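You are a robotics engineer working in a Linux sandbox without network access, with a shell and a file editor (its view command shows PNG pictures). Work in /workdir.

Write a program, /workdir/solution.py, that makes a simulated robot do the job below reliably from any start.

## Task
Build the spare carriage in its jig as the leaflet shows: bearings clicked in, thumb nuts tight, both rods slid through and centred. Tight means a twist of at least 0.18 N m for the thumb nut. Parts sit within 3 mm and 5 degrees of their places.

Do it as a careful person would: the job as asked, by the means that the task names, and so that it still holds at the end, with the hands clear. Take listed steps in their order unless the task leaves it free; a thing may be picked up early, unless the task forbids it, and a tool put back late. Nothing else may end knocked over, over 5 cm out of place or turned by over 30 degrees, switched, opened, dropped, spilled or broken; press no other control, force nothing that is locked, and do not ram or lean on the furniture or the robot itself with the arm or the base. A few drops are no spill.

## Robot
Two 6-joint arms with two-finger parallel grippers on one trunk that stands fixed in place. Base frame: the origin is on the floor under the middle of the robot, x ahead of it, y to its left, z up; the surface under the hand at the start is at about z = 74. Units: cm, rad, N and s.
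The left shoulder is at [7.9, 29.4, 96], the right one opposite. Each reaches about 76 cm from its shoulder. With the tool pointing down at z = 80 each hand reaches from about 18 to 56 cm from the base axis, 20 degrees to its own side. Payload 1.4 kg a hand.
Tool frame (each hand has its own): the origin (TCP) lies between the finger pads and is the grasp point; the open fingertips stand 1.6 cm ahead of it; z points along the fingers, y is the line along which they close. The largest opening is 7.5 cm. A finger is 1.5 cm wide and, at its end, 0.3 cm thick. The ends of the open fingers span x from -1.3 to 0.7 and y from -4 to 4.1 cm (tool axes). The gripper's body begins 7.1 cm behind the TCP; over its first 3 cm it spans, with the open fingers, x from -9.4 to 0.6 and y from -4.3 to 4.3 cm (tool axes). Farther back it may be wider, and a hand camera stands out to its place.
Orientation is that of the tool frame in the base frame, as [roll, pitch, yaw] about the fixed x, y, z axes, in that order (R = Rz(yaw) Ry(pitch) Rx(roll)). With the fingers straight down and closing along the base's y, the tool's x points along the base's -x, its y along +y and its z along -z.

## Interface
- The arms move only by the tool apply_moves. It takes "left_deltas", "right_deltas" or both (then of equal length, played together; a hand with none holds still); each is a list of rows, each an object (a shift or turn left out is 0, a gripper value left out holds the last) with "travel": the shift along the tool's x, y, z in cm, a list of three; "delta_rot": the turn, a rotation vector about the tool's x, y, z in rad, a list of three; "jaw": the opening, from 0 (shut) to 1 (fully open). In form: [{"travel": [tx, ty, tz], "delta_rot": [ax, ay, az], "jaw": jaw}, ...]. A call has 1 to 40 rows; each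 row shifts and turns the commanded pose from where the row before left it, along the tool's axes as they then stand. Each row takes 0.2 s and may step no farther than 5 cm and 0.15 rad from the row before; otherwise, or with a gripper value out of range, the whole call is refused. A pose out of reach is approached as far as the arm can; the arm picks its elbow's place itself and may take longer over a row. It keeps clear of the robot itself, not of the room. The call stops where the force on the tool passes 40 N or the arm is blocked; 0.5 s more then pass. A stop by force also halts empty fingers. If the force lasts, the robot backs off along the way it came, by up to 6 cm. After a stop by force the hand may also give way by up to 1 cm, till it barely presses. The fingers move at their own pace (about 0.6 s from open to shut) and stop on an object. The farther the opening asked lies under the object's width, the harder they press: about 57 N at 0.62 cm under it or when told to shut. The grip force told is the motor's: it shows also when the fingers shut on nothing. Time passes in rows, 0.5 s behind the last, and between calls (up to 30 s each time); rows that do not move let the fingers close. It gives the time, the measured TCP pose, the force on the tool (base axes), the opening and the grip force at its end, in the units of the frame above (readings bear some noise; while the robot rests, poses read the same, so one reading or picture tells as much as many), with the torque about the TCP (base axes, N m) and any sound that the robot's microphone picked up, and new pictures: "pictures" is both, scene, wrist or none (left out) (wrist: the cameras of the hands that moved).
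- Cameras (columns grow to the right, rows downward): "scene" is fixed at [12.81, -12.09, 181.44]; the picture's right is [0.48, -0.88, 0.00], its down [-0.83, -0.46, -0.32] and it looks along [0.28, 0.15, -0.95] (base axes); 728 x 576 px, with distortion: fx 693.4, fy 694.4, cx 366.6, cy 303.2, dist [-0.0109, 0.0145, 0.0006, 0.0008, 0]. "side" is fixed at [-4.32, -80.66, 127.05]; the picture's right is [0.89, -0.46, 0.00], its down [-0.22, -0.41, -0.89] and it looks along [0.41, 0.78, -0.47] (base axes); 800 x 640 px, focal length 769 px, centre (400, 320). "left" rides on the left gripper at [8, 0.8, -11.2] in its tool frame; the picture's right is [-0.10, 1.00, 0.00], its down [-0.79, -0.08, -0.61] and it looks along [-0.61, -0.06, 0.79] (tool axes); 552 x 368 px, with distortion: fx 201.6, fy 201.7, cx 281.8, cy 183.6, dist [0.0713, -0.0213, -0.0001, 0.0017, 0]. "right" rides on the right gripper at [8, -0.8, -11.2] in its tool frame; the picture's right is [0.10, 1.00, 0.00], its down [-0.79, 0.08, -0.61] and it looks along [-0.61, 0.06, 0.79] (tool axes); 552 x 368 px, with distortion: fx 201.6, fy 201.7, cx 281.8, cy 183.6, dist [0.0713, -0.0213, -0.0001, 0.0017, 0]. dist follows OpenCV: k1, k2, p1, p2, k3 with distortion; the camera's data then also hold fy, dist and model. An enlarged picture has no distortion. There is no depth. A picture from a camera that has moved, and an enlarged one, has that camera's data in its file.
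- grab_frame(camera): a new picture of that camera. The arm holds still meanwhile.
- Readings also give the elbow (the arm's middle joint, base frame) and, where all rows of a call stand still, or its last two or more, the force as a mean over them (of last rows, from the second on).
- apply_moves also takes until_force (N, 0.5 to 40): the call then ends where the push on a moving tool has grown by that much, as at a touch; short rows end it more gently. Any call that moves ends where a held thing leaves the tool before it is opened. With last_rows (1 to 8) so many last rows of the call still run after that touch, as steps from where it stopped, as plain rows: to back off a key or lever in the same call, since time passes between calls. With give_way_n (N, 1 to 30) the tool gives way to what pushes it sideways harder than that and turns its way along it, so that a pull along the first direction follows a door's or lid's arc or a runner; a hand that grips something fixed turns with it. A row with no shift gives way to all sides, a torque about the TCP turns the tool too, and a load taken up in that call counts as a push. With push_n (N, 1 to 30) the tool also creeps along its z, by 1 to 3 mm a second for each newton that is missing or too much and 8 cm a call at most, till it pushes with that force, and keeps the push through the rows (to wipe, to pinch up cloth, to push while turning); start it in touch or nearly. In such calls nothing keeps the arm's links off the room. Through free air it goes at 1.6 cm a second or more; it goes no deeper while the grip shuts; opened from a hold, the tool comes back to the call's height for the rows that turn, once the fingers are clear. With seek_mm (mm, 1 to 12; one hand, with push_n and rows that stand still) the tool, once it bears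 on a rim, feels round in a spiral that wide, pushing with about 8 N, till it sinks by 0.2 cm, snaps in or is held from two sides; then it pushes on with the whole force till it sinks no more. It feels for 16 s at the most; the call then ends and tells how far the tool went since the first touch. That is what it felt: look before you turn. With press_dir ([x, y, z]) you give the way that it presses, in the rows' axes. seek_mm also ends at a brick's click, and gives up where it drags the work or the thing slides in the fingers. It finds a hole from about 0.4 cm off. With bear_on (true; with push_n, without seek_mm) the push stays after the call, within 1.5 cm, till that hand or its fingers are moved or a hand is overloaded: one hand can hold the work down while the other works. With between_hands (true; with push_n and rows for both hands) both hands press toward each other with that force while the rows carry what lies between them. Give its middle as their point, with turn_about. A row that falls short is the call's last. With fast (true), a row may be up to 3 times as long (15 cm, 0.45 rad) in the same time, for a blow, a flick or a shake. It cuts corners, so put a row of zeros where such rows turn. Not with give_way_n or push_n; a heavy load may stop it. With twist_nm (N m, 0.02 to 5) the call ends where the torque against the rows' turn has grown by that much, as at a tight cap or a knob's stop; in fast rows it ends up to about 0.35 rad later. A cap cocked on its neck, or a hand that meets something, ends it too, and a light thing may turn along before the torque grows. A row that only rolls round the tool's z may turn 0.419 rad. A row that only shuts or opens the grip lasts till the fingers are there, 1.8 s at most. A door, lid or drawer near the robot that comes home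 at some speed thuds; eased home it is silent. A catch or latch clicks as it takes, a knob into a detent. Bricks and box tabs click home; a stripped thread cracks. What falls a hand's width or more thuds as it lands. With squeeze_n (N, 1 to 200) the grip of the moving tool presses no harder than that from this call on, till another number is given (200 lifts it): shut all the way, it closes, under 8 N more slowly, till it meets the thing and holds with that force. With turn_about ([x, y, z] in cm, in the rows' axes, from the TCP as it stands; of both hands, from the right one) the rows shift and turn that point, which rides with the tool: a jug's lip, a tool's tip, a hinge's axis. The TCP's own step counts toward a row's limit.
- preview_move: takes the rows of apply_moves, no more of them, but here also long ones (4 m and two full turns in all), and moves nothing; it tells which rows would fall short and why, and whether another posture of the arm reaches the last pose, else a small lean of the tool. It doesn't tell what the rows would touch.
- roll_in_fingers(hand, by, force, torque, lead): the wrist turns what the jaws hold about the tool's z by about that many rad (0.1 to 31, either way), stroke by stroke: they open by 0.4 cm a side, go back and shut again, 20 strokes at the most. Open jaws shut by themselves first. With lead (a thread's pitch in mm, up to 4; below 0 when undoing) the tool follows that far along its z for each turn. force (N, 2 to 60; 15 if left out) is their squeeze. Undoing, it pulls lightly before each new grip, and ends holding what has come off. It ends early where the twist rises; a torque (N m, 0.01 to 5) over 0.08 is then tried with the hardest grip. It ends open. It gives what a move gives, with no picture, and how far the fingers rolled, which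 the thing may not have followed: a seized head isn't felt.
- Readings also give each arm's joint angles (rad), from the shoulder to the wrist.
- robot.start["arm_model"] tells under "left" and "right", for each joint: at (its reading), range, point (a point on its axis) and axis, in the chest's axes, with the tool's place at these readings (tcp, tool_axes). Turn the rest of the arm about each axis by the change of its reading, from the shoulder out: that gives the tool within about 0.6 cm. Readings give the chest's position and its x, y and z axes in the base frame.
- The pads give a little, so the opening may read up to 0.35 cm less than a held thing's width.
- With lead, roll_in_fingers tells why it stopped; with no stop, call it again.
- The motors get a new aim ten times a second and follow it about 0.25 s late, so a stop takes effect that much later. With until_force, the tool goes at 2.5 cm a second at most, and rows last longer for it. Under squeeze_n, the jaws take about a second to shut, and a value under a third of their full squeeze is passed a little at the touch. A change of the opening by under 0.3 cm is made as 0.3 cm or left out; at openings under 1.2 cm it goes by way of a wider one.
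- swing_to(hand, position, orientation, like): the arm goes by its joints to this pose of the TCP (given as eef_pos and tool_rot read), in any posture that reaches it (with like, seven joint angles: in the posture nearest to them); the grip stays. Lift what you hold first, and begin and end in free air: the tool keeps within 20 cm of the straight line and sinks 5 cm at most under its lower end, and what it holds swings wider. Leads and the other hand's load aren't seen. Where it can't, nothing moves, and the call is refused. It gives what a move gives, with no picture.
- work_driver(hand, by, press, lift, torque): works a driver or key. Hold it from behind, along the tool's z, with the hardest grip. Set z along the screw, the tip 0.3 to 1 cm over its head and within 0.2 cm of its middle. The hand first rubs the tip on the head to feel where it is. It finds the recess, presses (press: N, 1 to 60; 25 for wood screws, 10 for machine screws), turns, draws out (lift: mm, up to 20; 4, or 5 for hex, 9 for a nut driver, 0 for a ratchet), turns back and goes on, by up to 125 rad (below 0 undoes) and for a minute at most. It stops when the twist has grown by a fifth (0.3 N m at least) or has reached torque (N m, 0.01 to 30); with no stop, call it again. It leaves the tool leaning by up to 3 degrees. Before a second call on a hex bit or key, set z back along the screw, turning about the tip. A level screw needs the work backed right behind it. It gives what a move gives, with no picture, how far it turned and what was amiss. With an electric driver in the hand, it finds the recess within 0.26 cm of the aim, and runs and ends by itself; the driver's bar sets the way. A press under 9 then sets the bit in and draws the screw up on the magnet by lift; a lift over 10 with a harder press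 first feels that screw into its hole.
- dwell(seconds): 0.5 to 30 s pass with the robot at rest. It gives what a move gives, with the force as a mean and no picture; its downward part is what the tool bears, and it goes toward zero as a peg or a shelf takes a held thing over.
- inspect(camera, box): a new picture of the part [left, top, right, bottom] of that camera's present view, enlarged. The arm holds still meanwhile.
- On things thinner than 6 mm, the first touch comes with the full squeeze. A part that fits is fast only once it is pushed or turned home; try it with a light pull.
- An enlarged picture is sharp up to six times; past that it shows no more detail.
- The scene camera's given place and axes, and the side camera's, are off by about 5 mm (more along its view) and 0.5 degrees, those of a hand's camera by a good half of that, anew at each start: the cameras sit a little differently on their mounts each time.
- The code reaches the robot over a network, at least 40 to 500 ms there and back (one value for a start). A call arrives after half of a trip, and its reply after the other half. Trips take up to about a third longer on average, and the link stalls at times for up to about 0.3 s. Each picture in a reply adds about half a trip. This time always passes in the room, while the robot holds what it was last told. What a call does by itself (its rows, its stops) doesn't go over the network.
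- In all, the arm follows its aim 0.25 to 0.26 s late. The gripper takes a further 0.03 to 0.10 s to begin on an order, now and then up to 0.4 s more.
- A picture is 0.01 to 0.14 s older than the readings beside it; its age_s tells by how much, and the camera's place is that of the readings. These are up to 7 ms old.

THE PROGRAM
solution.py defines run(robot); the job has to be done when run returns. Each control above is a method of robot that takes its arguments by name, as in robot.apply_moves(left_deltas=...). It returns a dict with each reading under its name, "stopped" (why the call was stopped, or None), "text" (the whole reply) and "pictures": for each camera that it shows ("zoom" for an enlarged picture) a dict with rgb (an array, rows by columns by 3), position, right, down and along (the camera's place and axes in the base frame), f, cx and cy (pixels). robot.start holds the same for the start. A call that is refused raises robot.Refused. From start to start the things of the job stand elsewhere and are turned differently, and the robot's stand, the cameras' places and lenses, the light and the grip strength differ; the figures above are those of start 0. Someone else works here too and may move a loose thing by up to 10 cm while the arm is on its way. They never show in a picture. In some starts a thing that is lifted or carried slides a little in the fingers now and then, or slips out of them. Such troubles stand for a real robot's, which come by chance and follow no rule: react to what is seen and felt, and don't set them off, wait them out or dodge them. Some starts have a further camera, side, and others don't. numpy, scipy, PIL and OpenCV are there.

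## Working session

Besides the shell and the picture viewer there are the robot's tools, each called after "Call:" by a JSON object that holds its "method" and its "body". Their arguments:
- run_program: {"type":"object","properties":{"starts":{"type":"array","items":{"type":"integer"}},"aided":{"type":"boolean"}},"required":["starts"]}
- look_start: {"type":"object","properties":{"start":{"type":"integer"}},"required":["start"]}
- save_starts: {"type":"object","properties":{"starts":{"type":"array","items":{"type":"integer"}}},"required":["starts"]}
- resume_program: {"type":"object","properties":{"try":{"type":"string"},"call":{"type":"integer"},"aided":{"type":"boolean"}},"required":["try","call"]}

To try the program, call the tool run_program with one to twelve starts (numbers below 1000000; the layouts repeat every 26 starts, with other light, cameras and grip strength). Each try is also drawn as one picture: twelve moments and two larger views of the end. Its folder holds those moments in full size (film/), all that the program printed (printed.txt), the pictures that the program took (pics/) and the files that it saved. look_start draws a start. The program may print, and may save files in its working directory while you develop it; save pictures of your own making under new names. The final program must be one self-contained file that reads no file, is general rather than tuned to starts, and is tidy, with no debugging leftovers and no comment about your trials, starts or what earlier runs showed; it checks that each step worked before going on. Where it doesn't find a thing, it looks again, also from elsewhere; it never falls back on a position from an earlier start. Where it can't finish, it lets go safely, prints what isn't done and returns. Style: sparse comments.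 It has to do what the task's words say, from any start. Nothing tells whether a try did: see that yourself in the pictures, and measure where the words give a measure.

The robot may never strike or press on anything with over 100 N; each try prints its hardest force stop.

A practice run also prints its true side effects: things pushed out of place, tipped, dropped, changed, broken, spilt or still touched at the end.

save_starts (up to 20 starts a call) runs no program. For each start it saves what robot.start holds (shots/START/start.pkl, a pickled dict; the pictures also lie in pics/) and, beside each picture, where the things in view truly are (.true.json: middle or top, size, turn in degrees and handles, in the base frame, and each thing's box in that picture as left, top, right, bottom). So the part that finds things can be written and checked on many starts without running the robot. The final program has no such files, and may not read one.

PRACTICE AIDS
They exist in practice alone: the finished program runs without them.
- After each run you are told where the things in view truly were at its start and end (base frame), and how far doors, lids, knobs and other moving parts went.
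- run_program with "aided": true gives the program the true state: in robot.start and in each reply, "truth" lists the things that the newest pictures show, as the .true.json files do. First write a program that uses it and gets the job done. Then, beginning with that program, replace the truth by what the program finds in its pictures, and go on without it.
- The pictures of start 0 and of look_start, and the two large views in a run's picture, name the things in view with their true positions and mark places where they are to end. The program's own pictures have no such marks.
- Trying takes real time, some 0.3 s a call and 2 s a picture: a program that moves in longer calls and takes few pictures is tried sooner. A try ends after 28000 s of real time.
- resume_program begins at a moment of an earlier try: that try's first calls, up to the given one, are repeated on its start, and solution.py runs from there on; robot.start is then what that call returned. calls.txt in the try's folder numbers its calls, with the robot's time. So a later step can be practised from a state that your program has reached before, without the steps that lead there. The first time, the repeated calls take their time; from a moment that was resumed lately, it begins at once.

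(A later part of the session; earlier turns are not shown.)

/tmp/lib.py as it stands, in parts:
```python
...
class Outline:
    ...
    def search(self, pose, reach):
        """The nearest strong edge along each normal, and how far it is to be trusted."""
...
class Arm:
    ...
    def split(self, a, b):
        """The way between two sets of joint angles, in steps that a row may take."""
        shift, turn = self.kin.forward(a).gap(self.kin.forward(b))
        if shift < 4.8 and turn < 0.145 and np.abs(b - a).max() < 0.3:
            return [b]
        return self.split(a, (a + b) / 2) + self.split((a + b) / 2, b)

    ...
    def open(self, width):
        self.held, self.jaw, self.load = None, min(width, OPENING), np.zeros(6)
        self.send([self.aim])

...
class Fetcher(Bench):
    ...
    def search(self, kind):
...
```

Call:
{"method": "run_program", "body": {"starts": [6242,6260,7280,7281,7283,7285,7289,7290,7291,7294,7296,7301]}}

```text
start 6242: the program ran to its end; ended at 1606 s after 845 calls; force stops 0; side effects: none; picture: runs/027_start6242/film.png
truly, at the start (base frame, cm): belt idler middle [48.4, -0.5, 74.7], turned 151.0 degrees; belt idler middle [42.0, 11.4, 75.5], turned -88.0 degrees; belt idler middle [36.9, -10.3, 74.7], turned -161.0 degrees; belt idler middle [39.1, -1.4, 74.7], turned -166.0 degrees; spacer middle [73.5, 3.1, 75.0], turned 63.0 degrees; spacer middle [33.3, -10.3, 75.0], turned -7.0 degrees; guide rod middle [41.8, -39.0, 76.0], turned -94.0 degrees; guide rod middle [46.1, -39.3, 76.0], turned -94.0 degrees; cover plate middle [33.3, 6.5, 75.6], turned -92.0 degrees; linear bearing middle [33.6, -6.0, 74.7], turned -89.0 degrees; linear bearing middle [33.3, 15.8, 74.7], turned 68.0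 degrees; linear bearing middle [60.1, 1.8, 74.7], turned -55.0 degrees; linear bearing middle [37.5, -22.4, 74.7], turned 73.0 degrees; thumb nut middle [61.0, 15.0, 74.6], turned 5.0 degrees; thumb nut middle [46.3, 12.6, 75.4], turned 126.0 degrees; rod rest middle [43.9, -39.2, 75.0], turned -94.0 degrees
truly, at the end (base frame, cm): belt idler middle [49.5, -13.3, 77.3], turned 158.0 degrees; belt idler middle [46.9, -16.6, 77.3], turned 169.0 degrees; belt idler middle [49.5, -16.6, 77.3], turned -122.0 degrees; belt idler middle [46.9, -13.3, 77.3], turned 160.0 degrees; spacer middle [48.2, -19.7, 77.3], turned 31.0 degrees; spacer middle [48.2, -10.2, 77.3], turned -91.0 degrees; guide rod middle [44.0, -14.9, 77.3], turned 90.0 degrees; guide rod middle [52.4, -15.0, 77.3], turned 90.0 degrees; cover plate middle [48.2, -14.9, 78.5], turned -90.0 degrees; linear bearing middle [44.0, -11.4, 77.4], turned -90.0 degrees; linear bearing middle [44.0, -18.5, 77.4], turned -90.0 degrees; linear bearing middle [52.4, -11.4, 77.4], turned -90.0 degrees; linear bearing middle [52.4, -18.6, 77.4], turned 90.0 degrees; thumb nut middle [48.2, -19.8, 79.4], turned 12.0 degrees; thumb nut middle [48.2, -10.2, 79.4], turned 100.0 degrees; rod rest middle [44.0, -39.2, 75.0], turned -94.0 degrees
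done at 1606 s

start 6260: the program ran to its end; ended at 2046 s after 1185 calls; force stops 0; side effects: none; picture: runs/027_start6260/film.png
truly, at the start (base frame, cm): belt idler middle [44.8, 5.6, 74.7], turned -102.0 degrees; belt idler middle [42.9, 13.4, 74.7], turned 146.0 degrees; belt idler middle [54.1, 4.8, 75.5], turned 72.0 degrees; belt idler middle [57.9, -1.4, 74.7], turned -35.0 degrees; spacer middle [67.4, -4.7, 75.0], turned 1.0 degrees; spacer middle [42.4, 26.0, 75.0], turned 144.0 degrees; guide rod middle [39.8, -35.8, 76.0], turned -91.0 degrees; guide rod middle [44.2, -35.9, 76.0], turned -91.0 degrees; cover plate middle [37.4, -4.3, 75.6], turned -94.0 degrees; linear bearing middle [39.8, 6.3, 74.7], turned -40.0 degrees; linear bearing middle [58.5, 20.9, 75.5], turned 65.0 degrees; linear bearing middle [43.8, -16.3, 74.7], turned 32.0 degrees; linear bearing middle [41.3, -22.1, 74.7], turned -34.0 degrees; thumb nut middle [65.8, -14.1, 74.6], turned 94.0 degrees; thumb nut middle [30.6, 1.6, 74.6], turned -27.0 degrees; rod rest middle [42.0, -35.8, 75.0], turned -91.0 degrees
truly, at the end (base frame, cm): belt idler middle [51.9, -13.3, 77.3], turned -129.0 degrees; belt idler middle [51.9, -16.7, 77.3], turned 116.0 degrees; belt idler middle [54.5, -16.7, 77.3], turned 34.0 degrees; belt idler middle [54.5, -13.3, 77.3], turned -37.0 degrees; spacer middle [54.4, -9.4, 77.3], turned 27.0 degrees; spacer middle [53.2, -10.2, 77.3], turned 113.0 degrees; guide rod middle [49.0, -15.0, 77.3], turned 90.0 degrees; guide rod middle [57.4, -15.0, 77.3], turned 90.0 degrees; cover plate middle [53.2, -15.0, 78.5], turned 90.0 degrees; linear bearing middle [49.1, -11.3, 77.4], turned -90.0 degrees; linear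 bearing middle [49.0, -18.5, 77.4], turned 90.0 degrees; linear bearing middle [57.4, -18.6, 77.4], turned -90.0 degrees; linear bearing middle [57.5, -11.4, 77.4], turned -90.0 degrees; thumb nut middle [53.3, -10.2, 79.4], turned 139.0 degrees; thumb nut middle [53.2, -19.8, 79.4], turned -114.0 degrees; rod rest middle [42.0, -35.8, 75.0], turned -91.0 degrees
STUCK no spacer could be found at 859 s
STUCK no spacer could be found at 1118 s
done at 2046 s

start 7280: the program ran to its end; ended at 1505 s after 829 calls; force stops 0; side effects: none; picture: runs/027_start7280/film.png
truly, at the start (base frame, cm): belt idler middle [59.3, 20.2, 74.7], turned -139.0 degrees; belt idler middle [37.8, 21.5, 74.7], turned -111.0 degrees; belt idler middle [56.9, 30.8, 74.7], turned -175.0 degrees; belt idler middle [27.3, 9.9, 74.7], turned -167.0 degrees; spacer middle [62.5, 12.4, 75.0], turned 130.0 degrees; spacer middle [58.0, -12.4, 75.0], turned -106.0 degrees; guide rod middle [35.5, -33.2, 76.0], turned -74.0 degrees; guide rod middle [39.8, -32.0, 76.0], turned -74.0 degrees; cover plate middle [36.6, 0.0, 75.6], turned -102.0 degrees; linear bearing middle [41.6, 30.7, 74.7], turned 147.0 degrees; linear bearing middle [29.8, -4.2, 74.7], turned -97.0 degrees; linear bearing middle [35.4, -14.5, 74.7], turned 53.0 degrees; linear bearing middle [43.7, 1.2, 74.7], turned 151.0 degrees; thumb nut middle [30.2, 26.4, 74.6], turned 30.0 degrees; thumb nut middle [66.7, 19.2, 74.6], turned -27.0 degrees; plate rest middle [36.6, 0.0, 74.7], turned -102.0 degrees
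truly, at the end (base frame, cm): belt idler middle [49.5, -11.6, 77.3], turned -170.0 degrees; belt idler middle [46.9, -8.2, 77.3], turned -120.0 degrees; belt idler middle [46.9, -11.6, 77.3], turned 161.0 degrees; belt idler middle [49.5, -8.2, 77.3], turned 60.0 degrees; spacer middle [48.2, -14.7, 77.3], turned 122.0 degrees; spacer middle [48.2, -5.2, 77.3], turned -96.0 degrees; guide rod middle [44.0, -10.1, 77.3], turned 90.0 degrees; guide rod middle [52.4, -10.0, 77.3], turned 90.0 degrees; cover plate middle [48.2, -9.9, 78.5], turned -90.0 degrees; linear bearing middle [44.0, -13.6, 77.4], turned 90.0 degrees; linear bearing middle [44.0, -6.4, 77.4], turned -91.0 degrees; linear bearing middle [52.4, -13.6, 77.4], turned 89.0 degrees; linear bearing middle [52.4, -6.4, 77.4], turned 91.0 degrees; thumb nut middle [48.2, -14.8, 79.4], turned 23.0 degrees; thumb nut middle [48.2, -5.2, 79.4], turned -68.0 degrees; rod rest middle [37.6, -32.6, 75.0], turned -74.0 degrees
done at 1505 s

start 7281: the program ran to its end; ended at 1976 s after 1165 calls; force stops 0; side effects: none; picture: runs/027_start7281/film.png
truly, at the start (base frame, cm): belt idler middle [62.5, -1.8, 74.7], turned -18.0 degrees; belt idler middle [42.7, 12.9, 74.7], turned -90.0 degrees; belt idler middle [48.9, 18.5, 74.7], turned 154.0 degrees; belt idler middle [38.2, 0.8, 74.7], turned -109.0 degrees; spacer middle [71.2, 21.7, 75.0], turned -76.0 degrees; spacer middle [58.6, 10.5, 75.8], turned -173.0 degrees; guide rod middle [52.4, -43.3, 76.0], turned -65.0 degrees; guide rod middle [56.3, -41.5, 76.0], turned -65.0 degrees; cover plate middle [46.7, 2.1, 75.6], turned -98.0 degrees; linear bearing middle [48.2, 14.5, 74.7], turned -102.0 degrees; linear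 bearing middle [46.3, -18.4, 74.7], turned 33.0 degrees; linear bearing middle [40.3, 7.3, 74.7], turned 30.0 degrees; linear bearing middle [39.0, -8.3, 74.7], turned -14.0 degrees; thumb nut middle [66.7, 17.1, 75.4], turned 22.0 degrees; thumb nut middle [72.2, 14.1, 74.6], turned -16.0 degrees; carriage base middle [58.2, -15.0, 77.8], turned -90.0 degrees
truly, at the end (base frame, cm): belt idler middle [59.5, -13.3, 77.3], turned -44.0 degrees; belt idler middle [56.8, -13.2, 77.3], turned -124.0 degrees; belt idler middle [56.8, -16.6, 77.3], turned 143.0 degrees; belt idler middle [59.5, -16.7, 77.3], turned -122.0 degrees; spacer middle [58.1, -19.7, 77.3], turned -131.0 degrees; spacer middle [58.2, -10.2, 77.3], turned 154.0 degrees; guide rod middle [54.0, -15.1, 77.3], turned 90.0 degrees; guide rod middle [62.4, -15.1, 77.3], turned 90.0 degrees; cover plate middle [58.2, -15.0, 78.5], turned -90.0 degrees; linear bearing middle [54.0, -11.3, 77.4], turned -91.0 degrees; linear bearing middle [62.4, -11.4, 77.4], turned 90.0 degrees; linear bearing middle [62.3, -18.6, 77.4], turned -90.0 degrees; linear bearing middle [53.9, -18.5, 77.4], turned -89.0 degrees; thumb nut middle [58.2, -10.2, 79.4], turned -37.0 degrees; thumb nut middle [60.8, -5.7, 74.6], turned 82.0 degrees; rod rest middle [54.2, -42.4, 75.0], turned -65.0 degrees
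STUCK no nut could be found at 1748 s
done at 1976 s

start 7283: the program ran to its end; ended at 1520 s after 917 calls; force stops 0; side effects: none; picture: runs/027_start7283/film.png
truly, at the start (base frame, cm): belt idler middle [36.1, 29.4, 74.7], turned 98.0 degrees; belt idler middle [44.3, 8.9, 74.7], turned 162.0 degrees; belt idler middle [36.4, 16.7, 74.7], turned -147.0 degrees; belt idler middle [36.4, -15.1, 74.7], turned 174.0 degrees; spacer middle [48.3, 35.6, 75.0], turned -178.0 degrees; spacer middle [61.8, 7.5, 75.0], turned 131.0 degrees; guide rod middle [45.8, -25.1, 76.0], turned -124.0 degrees; guide rod middle [49.4, -27.6, 76.0], turned -124.0 degrees; cover plate middle [36.5, 4.1, 75.6], turned -105.0 degrees; linear bearing middle [68.0, 19.7, 74.7], turned -95.0 degrees; linear bearing middle [66.3, 0.0, 74.7], turned 131.0 degrees; linear bearing middle [62.2, 38.0, 74.7], turned 16.0 degrees; linear bearing middle [55.7, 6.9, 74.7], turned 1.0 degrees; thumb nut middle [41.9, 26.0, 74.6], turned 134.0 degrees; thumb nut middle [55.1, 22.4, 75.4], turned -31.0 degrees; plate rest middle [36.5, 4.1, 74.7], turned -105.0 degrees
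truly, at the end (base frame, cm): belt idler middle [51.9, -6.7, 77.3], turned 79.0 degrees; belt idler middle [54.5, -3.3, 77.3], turned 144.0 degrees; belt idler middle [51.9, -3.2, 77.3], turned -136.0 degrees; belt idler middle [54.4, -6.7, 77.3], turned 170.0 degrees; spacer middle [53.2, -9.8, 77.3], turned 139.0 degrees; spacer middle [53.2, -0.1, 77.3], turned 110.0 degrees; guide rod middle [57.4, -5.0, 77.3], turned -90.0 degrees; guide rod middle [49.0, -5.0, 77.3], turned -90.0 degrees; cover plate middle [53.2, -4.9, 78.5], turned -89.0 degrees; linear bearing middle [49.0, -1.4, 77.4], turned -90.0 degrees; linear bearing middle [57.4, -8.5, 77.4], turned 90.0 degrees; linear bearing middle [49.0, -8.6, 77.4], turned 90.0 degrees; linear bearing middle [57.4, -1.4, 77.4], turned 90.0 degrees; thumb nut middle [53.2, -9.8, 79.4], turned 77.0 degrees; thumb nut middle [53.2, -0.2, 79.4], turned -15.0 degrees; rod rest middle [47.6, -26.3, 75.0], turned -124.0 degrees
done at 1520 s

start 7285: the program ran to its end; ended at 1983 s after 968 calls; force stops 2, the hardest at 40 N; side effects: none; picture: runs/027_start7285/film.png
truly, at the start (base frame, cm): belt idler middle [50.9, 5.8, 75.5], turned 129.0 degrees; belt idler middle [36.7, -17.5, 74.7], turned 39.0 degrees; belt idler middle [61.2, 2.1, 74.7], turned 95.0 degrees; belt idler middle [43.1, 18.6, 74.7], turned 83.0 degrees; spacer middle [65.7, 3.3, 75.0], turned 79.0 degrees; spacer middle [36.3, 19.9, 75.0], turned 61.0 degrees; guide rod middle [46.7, -31.7, 76.0], turned -69.0 degrees; guide rod middle [50.8, -30.1, 76.0], turned -69.0 degrees; cover plate middle [40.2, 6.3, 75.6], turned -95.0 degrees; linear bearing middle [45.8, 2.0, 74.7], turned 100.0 degrees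; linear bearing middle [32.2, 16.7, 74.7], turned 44.0 degrees; linear bearing middle [63.0, -7.3, 74.7], turned 170.0 degrees; linear bearing middle [36.4, -4.6, 74.7], turned -132.0 degrees; thumb nut middle [62.8, -2.0, 74.6], turned 165.0 degrees; thumb nut middle [61.3, 20.4, 75.2], turned -22.0 degrees; rod rest middle [48.8, -30.9, 75.0], turned -69.0 degrees
truly, at the end (base frame, cm): belt idler middle [54.5, -11.7, 77.3], turned 77.0 degrees; belt idler middle [51.9, -8.3, 77.3], turned 21.0 degrees; belt idler middle [54.5, -8.3, 77.3], turned 56.0 degrees; belt idler middle [51.9, -11.7, 77.3], turned 11.0 degrees; spacer middle [53.2, -5.1, 77.3], turned 55.0 degrees; spacer middle [53.1, -14.7, 77.3], turned 19.0 degrees; guide rod middle [49.0, -10.1, 77.3], turned 90.0 degrees; guide rod middle [57.4, -10.2, 77.3], turned 90.0 degrees; cover plate middle [53.2, -10.0, 78.5], turned -90.0 degrees; linear bearing middle [57.4, -6.4, 77.4], turned 91.0 degrees; linear bearing middle [49.0, -6.3, 77.4], turned 90.0 degrees; linear bearing middle [49.0, -13.5, 77.4], turned 90.0 degrees; linear bearing middle [57.4, -13.6, 77.4], turned -90.0 degrees; thumb nut middle [53.2, -5.2, 79.4], turned 115.0 degrees; thumb nut middle [53.2, -14.8, 79.4], turned -176.0 degrees; rod rest middle [48.5, -31.0, 75.0], turned -68.0 degrees
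done at 1983 s

start 7289: the program ran to its end; ended at 2435 s after 1261 calls; force stops 0; side effects: none; picture: runs/027_start7289/film.png
truly, at the start (base frame, cm): belt idler middle [43.6, 27.3, 74.7], turned 22.0 degrees; belt idler middle [42.0, -5.0, 74.7], turned -129.0 degrees; belt idler middle [37.8, -0.9, 74.7], turned -147.0 degrees; belt idler middle [46.4, -4.0, 74.7], turned -38.0 degrees; spacer middle [37.1, 12.4, 75.0], turned 160.0 degrees; spacer middle [40.1, 3.7, 75.0], turned 68.0 degrees; guide rod middle [42.8, -18.6, 76.0], turned -85.0 degrees; guide rod middle [47.2, -18.2, 76.0], turned -85.0 degrees; cover plate middle [44.0, 15.5, 75.6], turned -77.0 degrees; linear bearing middle [75.8, 38.2, 74.7], turned 137.0 degrees; linear bearing middle [56.5, 11.0, 75.2], turned -95.0 degrees; linear bearing middle [54.7, 27.0, 75.5], turned 123.0 degrees; linear bearing middle [52.1, 42.3, 74.7], turned 167.0 degrees; thumb nut middle [70.9, 28.7, 74.6], turned -25.0 degrees; thumb nut middle [68.5, 10.8, 74.6], turned -110.0 degrees; plate rest middle [44.0, 15.5, 74.7], turned -77.0 degrees
truly, at the end (base frame, cm): belt idler middle [56.9, -1.7, 77.3], turned -4.0 degrees; belt idler middle [59.5, -1.7, 77.3], turned -105.0 degrees; belt idler middle [56.9, 1.7, 77.3], turned -144.0 degrees; belt idler middle [59.5, 1.7, 77.3], turned -33.0 degrees; spacer middle [58.1, -4.8, 77.3], turned 158.0 degrees; spacer middle [58.2, 4.8, 77.3], turned 80.0 degrees; guide rod middle [54.0, -0.1, 77.3], turned -90.0 degrees; guide rod middle [62.4, -0.1, 77.3], turned -90.0 degrees; cover plate middle [58.2, 0.0, 78.5], turned -91.0 degrees; linear bearing middle [54.0, -3.5, 77.4], turned 90.0 degrees; linear bearing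 middle [62.4, 3.6, 77.4], turned -90.0 degrees; linear bearing middle [62.4, -3.6, 77.4], turned 90.0 degrees; linear bearing middle [54.0, 3.7, 77.4], turned 89.0 degrees; thumb nut middle [58.2, -4.8, 79.4], turned -93.0 degrees; thumb nut middle [58.2, 4.8, 79.4], turned -120.0 degrees; rod rest middle [45.1, -18.4, 75.0], turned -85.0 degrees
done at 2434 s

start 7290: the program ran to its end; ended at 2505 s after 1586 calls; force stops 0; side effects: none; picture: runs/027_start7290/film.png
truly, at the start (base frame, cm): belt idler middle [48.8, 21.0, 74.7], turned 176.0 degrees; belt idler middle [50.0, 37.1, 74.7], turned 92.0 degrees; belt idler middle [79.0, 31.5, 74.7], turned -163.0 degrees; belt idler middle [45.0, -5.6, 74.7], turned 63.0 degrees; spacer middle [42.0, 6.5, 75.0], turned -45.0 degrees; spacer middle [70.0, 13.9, 75.0], turned 104.0 degrees; guide rod middle [46.7, -22.7, 76.0], turned -83.0 degrees; guide rod middle [51.0, -22.2, 76.0], turned -83.0 degrees; cover plate middle [41.9, 22.9, 75.6], turned -96.0 degrees; linear bearing middle [49.4, 28.5, 74.7], turned 52.0 degrees; linear bearing middle [72.2, 27.2, 74.7], turned -49.0 degrees; linear bearing middle [56.2, 23.2, 75.8], turned -26.0 degrees; linear bearing middle [40.8, -3.8, 74.7], turned 150.0 degrees; thumb nut middle [46.0, 36.0, 74.6], turned 84.0 degrees; thumb nut middle [44.8, 11.0, 74.6], turned -129.0 degrees; rod rest middle [48.8, -22.5, 75.0], turned -83.0 degrees
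truly, at the end (base frame, cm): belt idler middle [59.6, 6.7, 77.3], turned 174.0 degrees; belt idler middle [57.0, 6.7, 77.3], turned 63.0 degrees; belt idler middle [56.9, 3.3, 77.3], turned -156.0 degrees; belt idler middle [59.5, 3.3, 77.3], turned 102.0 degrees; spacer middle [58.2, 0.2, 77.3], turned -77.0 degrees; spacer middle [58.3, 9.8, 77.3], turned 97.0 degrees; guide rod middle [62.4, -0.8, 77.1], turned -102.0 degrees; guide rod middle [65.0, -1.5, 76.3], turned -85.0 degrees; cover plate middle [58.2, 5.0, 78.5], turned -89.0 degrees; linear bearing middle [54.0, 8.6, 77.4], turned 90.0 degrees; linear bearing middle [59.6, 1.4, 77.1], turned -143.0 degrees; linear bearing middle [62.4, 8.6, 77.4], turned -90.0 degrees; linear bearing middle [63.2, 3.2, 78.2], turned 78.0 degrees; thumb nut middle [58.2, 0.2, 79.4], turned -41.0 degrees; thumb nut middle [58.2, 9.8, 79.4], turned -129.0 degrees; rod rest middle [48.7, -22.5, 75.0], turned -84.0 degrees
STUCK no bearing could be found at 767 s
A bearing was heard to pop; it has been pressed down again, but did not click.
STUCK no rod could be found at 2499 s
RuntimeError: too long at 2505 s

start 7291: the program ran to its end; ended at 2501 s after 1639 calls; force stops 0; side effects: pc rod0 is still touched; picture: runs/027_start7291/film.png
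truly, at the start (base frame, cm): belt idler middle [59.9, 11.1, 75.5], turned -57.0 degrees; belt idler middle [52.3, 6.0, 74.7], turned 118.0 degrees; belt idler middle [78.6, 22.3, 74.7], turned -93.0 degrees; belt idler middle [42.8, -1.5, 74.7], turned -95.0 degrees; spacer middle [44.9, 2.7, 75.0], turned -47.0 degrees; spacer middle [70.2, 4.2, 75.0], turned -81.0 degrees; guide rod middle [41.3, -28.7, 76.0], turned -77.0 degrees; guide rod middle [45.6, -27.7, 76.0], turned -77.0 degrees; cover plate middle [41.3, 13.6, 75.6], turned -86.0 degrees; linear bearing middle [70.3, 9.5, 74.7], turned 45.0 degrees; linear bearing middle [55.1, 14.8, 75.5], turned -56.0 degrees; linear bearing middle [54.2, 37.2, 74.7], turned 161.0 degrees; linear bearing middle [45.4, -14.4, 74.7], turned -141.0 degrees; thumb nut middle [47.5, 22.3, 74.6], turned 77.0 degrees; thumb nut middle [46.4, 31.3, 74.6], turned 38.0 degrees; rod rest middle [43.5, -28.2, 75.0], turned -77.0 degrees
truly, at the end (base frame, cm): belt idler middle [56.9, -3.3, 77.3], turned -54.0 degrees; belt idler middle [59.5, -3.3, 77.3], turned 101.0 degrees; belt idler middle [56.9, -6.7, 77.3], turned -93.0 degrees; belt idler middle [59.4, -6.7, 77.3], turned -137.0 degrees; spacer middle [58.1, -9.8, 77.3], turned -67.0 degrees; spacer middle [58.2, -0.2, 77.3], turned -99.0 degrees; guide rod middle [62.4, -13.4, 77.2], turned 94.0 degrees; guide rod middle [59.1, -12.0, 76.8], turned 68.0 degrees; cover plate middle [58.1, -5.0, 78.5], turned -90.0 degrees; linear bearing middle [62.4, -1.4, 77.4], turned 90.0 degrees; linear bearing middle [54.0, -1.4, 77.4], turned -90.0 degrees; linear bearing middle [53.9, -8.6, 77.4], turned 90.0 degrees; linear bearing middle [62.5, -3.6, 79.0], turned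 -111.0 degrees; thumb nut middle [58.2, -0.2, 79.4], turned 133.0 degrees; thumb nut middle [58.1, -9.8, 79.4], turned 176.0 degrees; carriage base middle [58.2, -5.0, 77.8], turned -90.0 degrees
STUCK no bearing could be fetched at 628 s
RuntimeError: too long at 2501 s

start 7294: the program ran to its end; ended at 1993 s after 1191 calls; force stops 0; side effects: none; picture: runs/027_start7294/film.png
truly, at the start (base frame, cm): belt idler middle [64.5, 1.5, 74.7], turned 91.0 degrees; belt idler middle [55.6, 11.6, 75.5], turned 174.0 degrees; belt idler middle [50.6, 3.2, 74.7], turned 153.0 degrees; belt idler middle [50.9, 9.5, 74.7], turned -66.0 degrees; spacer middle [54.1, 32.6, 75.0], turned -148.0 degrees; spacer middle [67.3, 24.1, 75.8], turned -37.0 degrees; guide rod middle [45.3, -37.1, 76.0], turned -62.0 degrees; guide rod middle [49.2, -35.1, 76.0], turned -62.0 degrees; cover plate middle [44.2, 7.0, 75.6], turned -90.0 degrees; linear bearing middle [40.5, 17.7, 74.7], turned -93.0 degrees; linear bearing middle [45.9, 16.7, 74.7], turned -20.0 degrees; linear bearing middle [71.3, 26.5, 74.7], turned 134.0 degrees; linear bearing middle [41.6, -9.3, 74.7], turned 134.0 degrees; thumb nut middle [65.9, 6.5, 75.4], turned -135.0 degrees; thumb nut middle [78.6, 15.3, 74.6], turned 83.0 degrees; rod rest middle [47.3, -36.1, 75.0], turned -62.0 degrees
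truly, at the end (base frame, cm): belt idler middle [59.5, -8.2, 77.3], turned 82.0 degrees; belt idler middle [57.0, -11.7, 77.3], turned 146.0 degrees; belt idler middle [59.5, -11.6, 77.3], turned 121.0 degrees; belt idler middle [56.9, -8.2, 77.3], turned -101.0 degrees; spacer middle [58.2, -5.2, 77.3], turned 175.0 degrees; spacer middle [58.3, -14.8, 77.3], turned -113.0 degrees; guide rod middle [54.0, -10.2, 77.3], turned 90.0 degrees; guide rod middle [62.4, -10.0, 77.3], turned 90.0 degrees; cover plate middle [58.3, -10.0, 78.5], turned -90.0 degrees; linear bearing middle [54.0, -6.4, 77.4], turned -91.0 degrees; linear bearing middle [62.5, -13.5, 77.4], turned -90.0 degrees; linear bearing middle [54.1, -13.6, 77.4], turned 91.0 degrees; linear bearing middle [62.4, -6.3, 77.4], turned 90.0 degrees; thumb nut middle [58.2, -5.2, 79.4], turned -158.0 degrees; thumb nut middle [58.3, -14.8, 79.4], turned -116.0 degrees; rod rest middle [47.3, -36.1, 75.0], turned -62.0 degrees
done at 1993 s

start 7296: the program ran to its end; ended at 1444 s after 836 calls; force stops 0; side effects: none; picture: runs/027_start7296/film.png
truly, at the start (base frame, cm): belt idler middle [27.5, 15.5, 74.7], turned 10.0 degrees; belt idler middle [35.9, 0.7, 74.7], turned 37.0 degrees; belt idler middle [61.7, 1.5, 74.7], turned 77.0 degrees; belt idler middle [64.2, 29.6, 74.7], turned 91.0 degrees; spacer middle [68.2, 37.1, 75.0], turned -165.0 degrees; spacer middle [32.0, 5.9, 75.0], turned 83.0 degrees; guide rod middle [32.2, -13.9, 76.0], turned -103.0 degrees; guide rod middle [36.5, -14.9, 76.0], turned -103.0 degrees; cover plate middle [33.7, 18.4, 75.6], turned -97.0 degrees; linear bearing middle [50.2, 11.6, 74.7], turned 180.0 degrees; linear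 bearing middle [53.5, 38.8, 74.8], turned 142.0 degrees; linear bearing middle [60.6, 19.0, 74.7], turned -164.0 degrees; linear bearing middle [48.9, -16.5, 74.7], turned 40.0 degrees; thumb nut middle [49.4, 25.5, 75.4], turned 95.0 degrees; thumb nut middle [44.5, 14.3, 75.2], turned 9.0 degrees; rod rest middle [34.3, -14.4, 75.0], turned -103.0 degrees
truly, at the end (base frame, cm): belt idler middle [46.9, 1.7, 77.3], turned -91.0 degrees; belt idler middle [49.5, -1.7, 77.3], turned -82.0 degrees; belt idler middle [49.5, 1.7, 77.3], turned 103.0 degrees; belt idler middle [46.9, -1.7, 77.3], turned 46.0 degrees; spacer middle [48.3, -4.8, 77.3], turned 143.0 degrees; spacer middle [48.2, 4.8, 77.3], turned 94.0 degrees; guide rod middle [44.0, 0.0, 77.3], turned -90.0 degrees; guide rod middle [52.4, 0.0, 77.3], turned -90.0 degrees; cover plate middle [48.2, 0.0, 78.5], turned -90.0 degrees; linear bearing middle [44.0, 3.5, 77.4], turned -88.0 degrees; linear bearing middle [44.0, -3.7, 77.4], turned 90.0 degrees; linear bearing middle [52.4, 3.6, 77.4], turned -90.0 degrees; linear bearing middle [52.4, -3.6, 77.4], turned 90.0 degrees; thumb nut middle [48.3, -4.8, 79.4], turned 46.0 degrees; thumb nut middle [48.2, 4.8, 79.4], turned 68.0 degrees; plate rest middle [33.7, 18.4, 74.7], turned -97.0 degrees
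done at 1444 s

start 7301: the program ran to its end; ended at 1545 s after 883 calls; force stops 0; side effects: none; picture: runs/027_start7301/film.png
truly, at the start (base frame, cm): belt idler middle [32.1, 19.3, 74.7], turned -16.0 degrees; belt idler middle [67.0, 27.4, 74.7], turned 75.0 degrees; belt idler middle [57.1, 29.2, 75.5], turned 106.0 degrees; belt idler middle [27.0, -3.7, 74.7], turned -109.0 degrees; spacer middle [36.1, 20.3, 75.0], turned -106.0 degrees; spacer middle [61.0, 5.3, 75.0], turned 99.0 degrees; guide rod middle [39.8, -28.4, 76.0], turned -77.0 degrees; guide rod middle [44.1, -27.4, 76.0], turned -77.0 degrees; cover plate middle [35.6, 9.3, 75.6], turned -105.0 degrees; linear bearing middle [29.7, 27.2, 74.7], turned -52.0 degrees; linear bearing middle [33.6, -0.5, 74.7], turned 31.0 degrees; linear bearing middle [51.6, 26.9, 75.5], turned -68.0 degrees; linear bearing middle [61.8, 35.9, 74.7], turned -165.0 degrees; thumb nut middle [62.3, 23.7, 74.6], turned -54.0 degrees; thumb nut middle [53.3, 6.5, 74.6], turned 67.0 degrees; plate rest middle [35.6, 9.3, 74.7], turned -105.0 degrees
truly, at the end (base frame, cm): belt idler middle [49.5, -6.7, 77.3], turned -32.0 degrees; belt idler middle [46.9, -6.7, 77.3], turned 48.0 degrees; belt idler middle [46.9, -3.3, 77.3], turned 104.0 degrees; belt idler middle [49.5, -3.3, 77.3], turned 131.0 degrees; spacer middle [48.1, -9.8, 77.3], turned -137.0 degrees; spacer middle [48.3, -0.1, 77.3], turned 90.0 degrees; guide rod middle [44.0, -5.1, 77.3], turned 90.0 degrees; guide rod middle [52.4, -5.1, 77.3], turned 90.0 degrees; cover plate middle [48.2, -5.0, 78.5], turned -90.0 degrees; linear bearing middle [44.0, -1.3, 77.4], turned -90.0 degrees; linear bearing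 middle [52.4, -1.4, 77.4], turned 90.0 degrees; linear bearing middle [52.4, -8.6, 77.4], turned -91.0 degrees; linear bearing middle [44.0, -8.5, 77.4], turned -90.0 degrees; thumb nut middle [48.2, -9.8, 79.4], turned -100.0 degrees; thumb nut middle [48.2, -0.2, 79.4], turned 45.0 degrees; rod rest middle [42.0, -27.9, 75.0], turned -77.0 degrees
done at 1545 s
```

```bash
cd /workdir; grep -n "CHECKPOINT spacer\|STUCK" runs/027_start6260/log.txt; grep -v "travel\|text [a-z]* stops so far: [0-9]*$" runs/027_start6260/log.txt | awk '/CHECKPOINT spacer/{on=1} on' | head -100 | cut -c1-150
```

```text
273:   515 c349 CHECKPOINT spacer call 349
415:   859 c568 STUCK no spacer could be found
417:   870 c572 CHECKPOINT spacer call 572
486:  1118 c721 STUCK no spacer could be found
   515 c349 CHECKPOINT spacer call 349
   515 c349 plan spacer [66.66 -3.41 75.06] [0.07 0.05 1.  ] right margin 1.00 merit 2.10 z [ 0.79  0.   -0.62] y [0. 1. 0.]
   519 c352 measure spacer 0.75 180 [ 0.55 -0.55 -0.12] [ 0.06 -0.    1.  ]
   519 c352 plan spacer [67.21 -3.96 75.  ] [ 0. -0.  1.] right margin 1.00 merit 1.65 z [ 0.73  0.   -0.68] y [0. 1. 0.]
   523 c355 measure spacer 0.94 173 [-0.15 -0.06  0.12] [ 0.01 -0.    1.  ]
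   529 c359 at grip [-0.04 -0.   -0.11]
   531 c360 shut 1.29 of 1.40
   533 c362 held spacer 0.84 109 1 [ 0.09 -0.   -0.11 -0.23  1.01 -0.26] w 1.29
   533 c362 CHECKPOINT held call 362
   538 c364 sight right doubt 0.05 sup 0.90 740 [ 0.12 -0.01 -0.01  0.05 -0.33 -0.02]
   538 c365 held spacer 0.80 109 1 [-0.    0.    0.01 -0.34  0.32 -0.36] w 1.29
   540 c367 held spacer 0.81 109 1 [ 0.   -0.   -0.   -0.17  0.04 -0.34] w 1.29
   540 c368 register [0.81] 1078 [0.02 0.02 0.   0.21 0.15 0.26]
   540 c368 line up [ 0.38  0.13 -1.09]
   542 c370 held spacer 0.80 109 1 [ 0.    0.   -0.   -0.28  0.01 -0.21] w 1.29
   542 c371 register [0.8] 1066 [ 0.01 -0.01  0.    0.05  0.03  0.05]
   542 c371 line up [ 0.18  0.01 -1.02]
   548 c376 lined [-0.04 -0.    0.06]
   550 c377   feel 0 0.08 0.70 0.03 lead 0.15 [1.2, 0.9, 4.3]
   553 c378   feel 0 -0.34 0.33 0.00 lead 0.60 [9.9, 4.0, -2.3]
   555 c379   feel 0.10 0.03 0.41 0.00 lead 0.50 [-8.5, -3.5, 5.1]
   558 c380 down [-0.64 -0.25 -0.42]
   561 c382 CHECKPOINT let go call 382
   561 c383 sight right doubt 0.04 sup 0.88 893 [-0.05 -0.02 -0.04 -0.18 -0.05  0.31]
   561 c384 seen at spacer [0.29 0.37 0.27] 169 [-0.01  0.14  0.51  3.75  2.17 -0.13]
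   563 c386 sight right doubt 0.04 sup 0.89 655 [-0.05 -0.02 -0.07 -0.18 -0.1   0.31]
   563 c387 seen at spacer [0.27 0.42 0.34] 185 [ 0.05  0.13  0.45 -0.36  0.32  0.04]
   565 c389 sight right doubt 0.04 sup 0.87 320 [-0.05 -0.01 -0.13 -0.24 -0.04  0.36]
   565 c390 seen at spacer [0.26 0.29 0.33] 195 [-0.03  0.09  0.94  0.19 -0.13  0.05]
   566 c392 glimpse 0.86 337 [0.01 0.03 0.02]
   566 c392   seen nut [ 64.58 -13.57  74.9 ] [-0.2  -0.    0.98] [  0.88   0.76 127.     1.74]
   566 c392 NOT DONE spacer
   566 c392 plan spacer [42.12 27.19 75.  ] [0. 0. 1.] left margin 1.00 merit 2.22 z [ 0.72 -0.13 -0.68] y [0.17 0.98 0.  ]
   581 c397   seen spacer [42.45 26.95 75.  ] [-0. -0.  1.] [  0.75   0.95 118.     1.85]
   581 c397 plan spacer [42.45 26.95 75.  ] [-0. -0.  1.] left margin 1.00 merit 2.22 z [ 0.72 -0.13 -0.68] y [0.17 0.98 0.  ]
   585 c400 measure spacer 0.96 172 [-0.01 -0.05  0.08] [-0.02 -0.01  1.  ]
   590 c404 at grip [-0.02  0.04 -0.01]
   592 c405 shut 1.29 of 1.40
   594 c407 held spacer 0.80 109 1 [ 0.07  0.01 -0.17  0.38  1.39  0.42] w 1.25
   594 c407 CHECKPOINT held call 407
   599 c409 sight left doubt 0.09 sup 0.79 966 [-0.02  0.06 -0.08  0.31  0.37  0.25]
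   599 c410 held spacer 0.88 113 1 [ 0.02  0.01 -0.05 -0.06 -0.68  0.38] w 1.25
   601 c412 held spacer 0.89 94 1 [-0.01 -0.01  0.01  0.5  -0.02  0.12] w 1.25
   601 c413 register [0.79] 1725 [ 0.06  0.03 -0.01 -0.2  -0.14 -0.02]
   601 c413 line up [ 0.09  0.19 -1.64]
   608 c418 lined [-0.05  0.02 -0.  ]
   610 c419   feel 0 -0.01 0.39 -0.08 lead 0.15 [-0.7, 1.0, 3.8]
   612 c420   feel 0 0.52 -0.41 0.08 lead 0.04 [8.3, -7.2, -1.3]
   615 c421 down [ 0.11  0.04 -1.88]
   618 c423 CHECKPOINT let go call 423
   618 c424 sight left doubt 0.07 sup 0.85 886 [-0.06  0.03  0.08  0.26  0.22 -0.08]
   618 c425 seen at spacer [0.3  0.25 0.32] 158 [ 0.1   0.09 -0.01  2.57 -3.2  -0.21]
   620 c427 sight left doubt 0.06 sup 0.83 919 [-0.04  0.02  0.02  0.29  0.2  -0.05]
   620 c428 seen at spacer [0.29 0.2  0.31] 174 [ 0.09  0.07  0.    2.17 -2.37 -0.12]
   622 c430 sight left doubt 0.05 sup 0.85 946 [-0.03  0.02  0.01  0.24  0.2  -0.04]
   622 c431 seen at spacer [0.33 0.25 0.35] 175 [ 0.07  0.08  0.04  1.48 -3.6   0.37]
   624 c433 glimpse 0.79 1207 [ 0.   -0.02  0.01]
   624 c433   seen nut [ 65.56 -13.51  74.65] [0. 0. 1.] [ 0.54  0.9  89.    1.53]
   624 c433 NOT DONE spacer
   654 c454 part nut [30.41  2.73 74.65] [ 0. -0.  1.] 2.04
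   654 c454 part nut [ 64.75 -11.78  75.3 ] [ 0.55 -0.84  0.  ] 1.96
   654 c454 part bearing [61.94 23.57 75.55] [-0.  1. -0.] 1.18
   700 c482 part nut [30.41  2.73 74.65] [ 0. -0.  1.] 2.04
   700 c482 part nut [ 64.56 -13.19  75.45] [-0.86 -0.    0.51] 1.87
   700 c482 part bearing [61.94 23.57 75.55] [-0.  1. -0.] 1.18
   740 c504 part nut [30.4   2.67 75.08] [-0.29  0.23  0.93] 1.89
   740 c504 part nut [ 65.06 -12.06  75.43] [-0.68  0.41  0.61] 1.95
   787 c532 part nut [30.4   2.67 75.08] [-0.29  0.23  0.93] 1.89
   787 c532 part nut [ 64.66 -13.15  75.45] [-0.86 -0.    0.5 ] 1.86
   787 c532 part bearing [60.76  5.44 75.7 ] [0.09 0.99 0.13] 1.49
   787 c532 part spacer [57.88 -7.02 76.88] [ 0.03 -0.12  0.99] 1.20
   787 c532 plan spacer [57.88 -7.02 76.88] [ 0.03 -0.12  0.99] right margin 1.00 merit 2.10 z [ 0.3   0.4  -0.87] y [-0.8  0.6  0. ]
   802 c534 glimpse 0.58 783 [ 0.04  0.15 -0.1 ]
   802 c535 measure spacer 0.09 140 [ 0.03 -0.08 -0.17] [-0.   -0.09  1.  ]
   802 c536 glimpse 0.86 526 [ 0.03  0.09 -0.02]
   802 c536   seen nut [ 64.86 -13.65  74.91] [-0.21 -0.03  0.98] [  0.9    0.79 121.     1.79]
   836 c558 part nut [30.59  2.7  75.01] [-0.19  0.23  0.95] 2.03
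   836 c558 part nut [ 65.07 -12.27  75.3 ] [-0.56  0.83  0.  ] 1.98
   836 c558 part bearing [ 45.79 -20.79  76.55] [ 0.  1. -0.] 1.29
   836 c558 part spacer [37.48 -9.36 77.03] [ 0.16 -0.16  0.97] 1.18
   836 c558 part spacer [61.37 24.04 75.86] [ 0.09 -0.03  1.  ] 1.17
   836 c558 part nut [44.9  -8.52 75.45] [ 0.86 -0.07  0.51] 1.16
   836 c558 plan spacer [37.48 -9.36 77.03] [ 0.16 -0.16  0.97] right margin 1.00 merit 2.52 z [ 0.  0. -1.] y [0.71 0.7  0.  ]
   846 c560 refit cover [0.7  0.7  0.7  0.71 0.71 0.71] 264 own 0.80 230 [ 0.16 -0.14 -0.01  0.11  0.13 -0.05]
   846 c561 measure spacer 0.10 134 [-0.23 -0.02 -0.08] [ 0.07 -0.34  0.94]
   846 c562 refit cover [0.83] 159 own 1.00 127 [-0.04 -0.    0.01  0.14 -0.16  0.01]
   846 c562 plan spacer [61.37 24.04 75.86] [ 0.09 -0.03  1.  ] left margin 1.00 merit 2.33 z [ 0.72 -0.13 -0.68] y [0.17 0.98 0.  ]
   859 c566 refit parts board [0.3  0.86] 322 own 0.84 322 [-0.38 -0.37 -0.06  0.44 -0.32  0.3 ]
   859 c567 measure spacer 0.12 183 [-0.14  0.27 -0.27] [0.13 0.03 0.99]
   859 c568 refit parts board [0.92] 218 own 0.92 218 [ 0.21 -0.17 -0.26  0.45 -0.41 -0.31]
   859 c568 STUCK no spacer could be found
   870 c572 CHECKPOINT spacer call 572
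   897 c593 part nut [30.33  2.61 75.11] [-0.07  0.38  0.92] 1.89
   897 c593 part nut [ 65.09 -12.32  75.3 ] [-0.56  0.83 -0.  ] 1.96
   897 c593 part bearing [ 45.8  -20.81  76.55] [0.01 1.   0.  ] 1.30
   944 c621 part nut [30.33  2.61 75.11] [-0.07  0.38  0.92] 1.89
   944 c621 part nut [ 64.41 -13.31  75.42] [-0.63  0.48  0.61] 1.90
   944 c621 part bearing [ 45.8  -20.81  76.55] [0.01 1.   0.  ] 1.30
   944 c621 part bearing [60.83  5.98 75.55] [-0.01  1.   -0.  ] 1.16
   984 c643 part nut [30.53  2.78 74.78] [-0.08  0.07  0.99] 2.03
```

```bash
cd /workdir && cat > /tmp/fs.py <<'E'
import re,glob,sys
import numpy as np
rows=[]
for d in sorted(glob.glob('runs/023_*')+glob.glob('runs/026_*')+glob.glob('runs/027_*')):
    kind=None;cur=None
    for l in open(d+'/log.txt'):
        m=re.search(r'CHECKPOINT (idler|spacer|cover|nut|rod|bearing)',l)
        if m: kind=m[1]
        if kind not in('idler','spacer','cover'): continue
        if ' lined' in l: cur=dict(run=d[-4:],t=l.split()[0],kind=kind,feel=[],down=None,seen=[]); rows.append(cur)
        m=re.search(r'feel \S+ (\S+) (\S+) (\S+)',l)
        if m and cur: cur['feel'].append((float(m[1]),float(m[2])))
        m=re.search(r' down \[([^\]]*)\]',l)
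        if m and cur: cur['down']=np.array([float(x) for x in m[1].split()])
        m=re.search(r'seen at \S+ \[([^\]]*)\]',l)
        if m and cur: cur['seen'].append(max(float(x) for x in m[1].split()))
for k in ('idler','spacer','cover'):
    R=[r for r in rows if r['kind']==k]; D=[r for r in R if r['down'] is not None]
    print(k,len(R),len(D),'nfeel',np.bincount([len(r['feel']) for r in D]),'last sink pct',np.percentile([r['feel'][-1][0] for r in D],[0,5,25,50,75]).round(2),'lat',np.percentile([np.hypot(*r['down'][:2]) for r in D],[50,75,90,97,100]).round(2),'z',np.percentile([r['down'][2] for r in D],[0,3,10,50]).round(2))
    for r in R:
        if r['down'] is None or np.hypot(*r['down'][:2])>0.35 or r['feel'][-1][0]<0.3 or r['down'][2]<-0.6 or min(r['seen']+[1])<0.6: print('   ',r['run'],r['t'],r['feel'],r['down'],r['seen'])
E
python3 /tmp/fs.py
```

```text
idler 142 139 nfeel [  0 121  12   2   1   1   1   1] last sink pct [0.28 0.49 0.64 0.73 0.84] lat [0.07 0.1  0.12 0.14 0.35] z [-1.26 -0.6  -0.37 -0.18]
    5209 1138 [(0.64, -0.04)] [ 0.01 -0.   -0.61] [0.84]
    5210 686 [(0.16, 0.66), (0.63, 0.15)] [-0.13  0.04 -0.62] [0.9]
    5214 1088 [(0.41, 0.07)] [-0.06 -0.04 -1.15] [0.32, 0.33]
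    5214 1127 [(-0.82, 0.73), (-0.95, 0.27), (-0.9, 0.34), (-0.89, -0.59), (-0.89, -0.03), (-0.88, -0.57), (-0.89, -0.04)] None []
    5214 1157 [(-0.42, 1.58), (-0.68, 0.67), (-0.43, 1.27), (-0.64, 0.74), (-0.44, 1.22), (-0.61, 0.77), (-0.4, 1.24)] None []
    5214 1185 [(-0.62, 1.16), (-0.83, 0.21), (-0.62, 0.96), (-0.82, 0.49), (-0.54, 1.09)] None []
    5214 1242 [(-0.62, 0.69), (-0.71, 0.36), (-0.6, 0.93), (-0.74, 0.5), (-0.57, 0.99), (0.29, 0.03)] [-0.35 -0.02 -1.26] [0.56, 0.58]
    7301 393 [(0.0, 0.25), (0.28, -0.12)] [ 0.02  0.05 -0.11] [0.87]
    7301 439 [(0.01, 0.16), (0.58, -0.09)] [ 0.04 -0.01 -0.75] [0.9]
spacer 69 68 nfeel [ 0 37 29  1  0  1] last sink pct [0.03 0.32 0.53 0.7  0.83] lat [0.13 0.23 0.28 0.33 0.69] z [-1.93 -1.26 -0.36 -0.2 ]
    5201 622 [(0.55, 0.03)] [-0.25 -0.03 -1.93] [0.99]
    5203 668 [(-0.03, 0.43), (0.29, -0.28)] [ 0.04 -0.03 -1.27] [0.97]
    6244 558 [(0.17, 0.66), (0.07, 0.42), (0.8, 0.61)] None []
    6261 895 [(-0.05, 0.63), (0.27, -0.26)] [ 0.15  0.07 -0.16] [0.94]
    6260 548 [(0.08, 0.7), (-0.34, 0.33), (0.03, 0.41)] [-0.64 -0.25 -0.42] [0.37, 0.42, 0.33]
    6260 608 [(-0.01, 0.39), (0.52, -0.41)] [ 0.11  0.04 -1.88] [0.32, 0.31, 0.35]
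cover 38 34 nfeel [ 0 28  3  2  0  1] last sink pct [0.35 0.49 0.62 0.72 0.87] lat [0.07 0.14 0.18 0.22 0.35] z [-0.39 -0.38 -0.34 -0.19]
    5210 898 [(-0.07, 0.7), (0.02, -0.34), (1.46, -0.1)] [-0.02 -0.35  0.12] [0.49, 0.71]
    5211 718 [(0.24, 0.16), (0.8, 0.01)] [-0.05  0.08 -0.1 ] [0.26, 0.3]
    6242 689 [(0.69, -0.02)] [-0.14  0.01 -0.19] [0.59, 0.68]
    6252 748 [(0.12, -0.02), (0.05, 0.4), (0.21, 0.19), (0.04, 0.86), (0.23, 0.2), (0.08, 0.6), (0.19, 0.22)] None []
    6260 1175 [(-0.15, 0.37), (-0.1, 0.14), (-0.15, 0.42), (-0.11, 0.13), (-0.14, 0.43), (-0.04, 0.15), (-0.08, 0.47)] None []
    6260 1202 [(-0.06, 0.22), (-0.13, 0.04), (-0.18, 0.39), (-0.09, -0.08), (-0.11, 0.35), (0.03, -0.35), (0.03, 0.12)] None []
    7289 954 [(0.72, 0.12)] [-0.04 -0.17 -0.38] [0.57, 0.63]
    7290 1108 [(1.16, 0.1)] [-0.   -0.11  0.  ] [0.6, 0.52]
    7291 1100 [(0.13, 0.17), (0.1, -0.29), (0.12, 0.12), (0.11, -0.47), (0.22, -0.13), (0.12, -0.68), (0.19, -0.01)] None []
```

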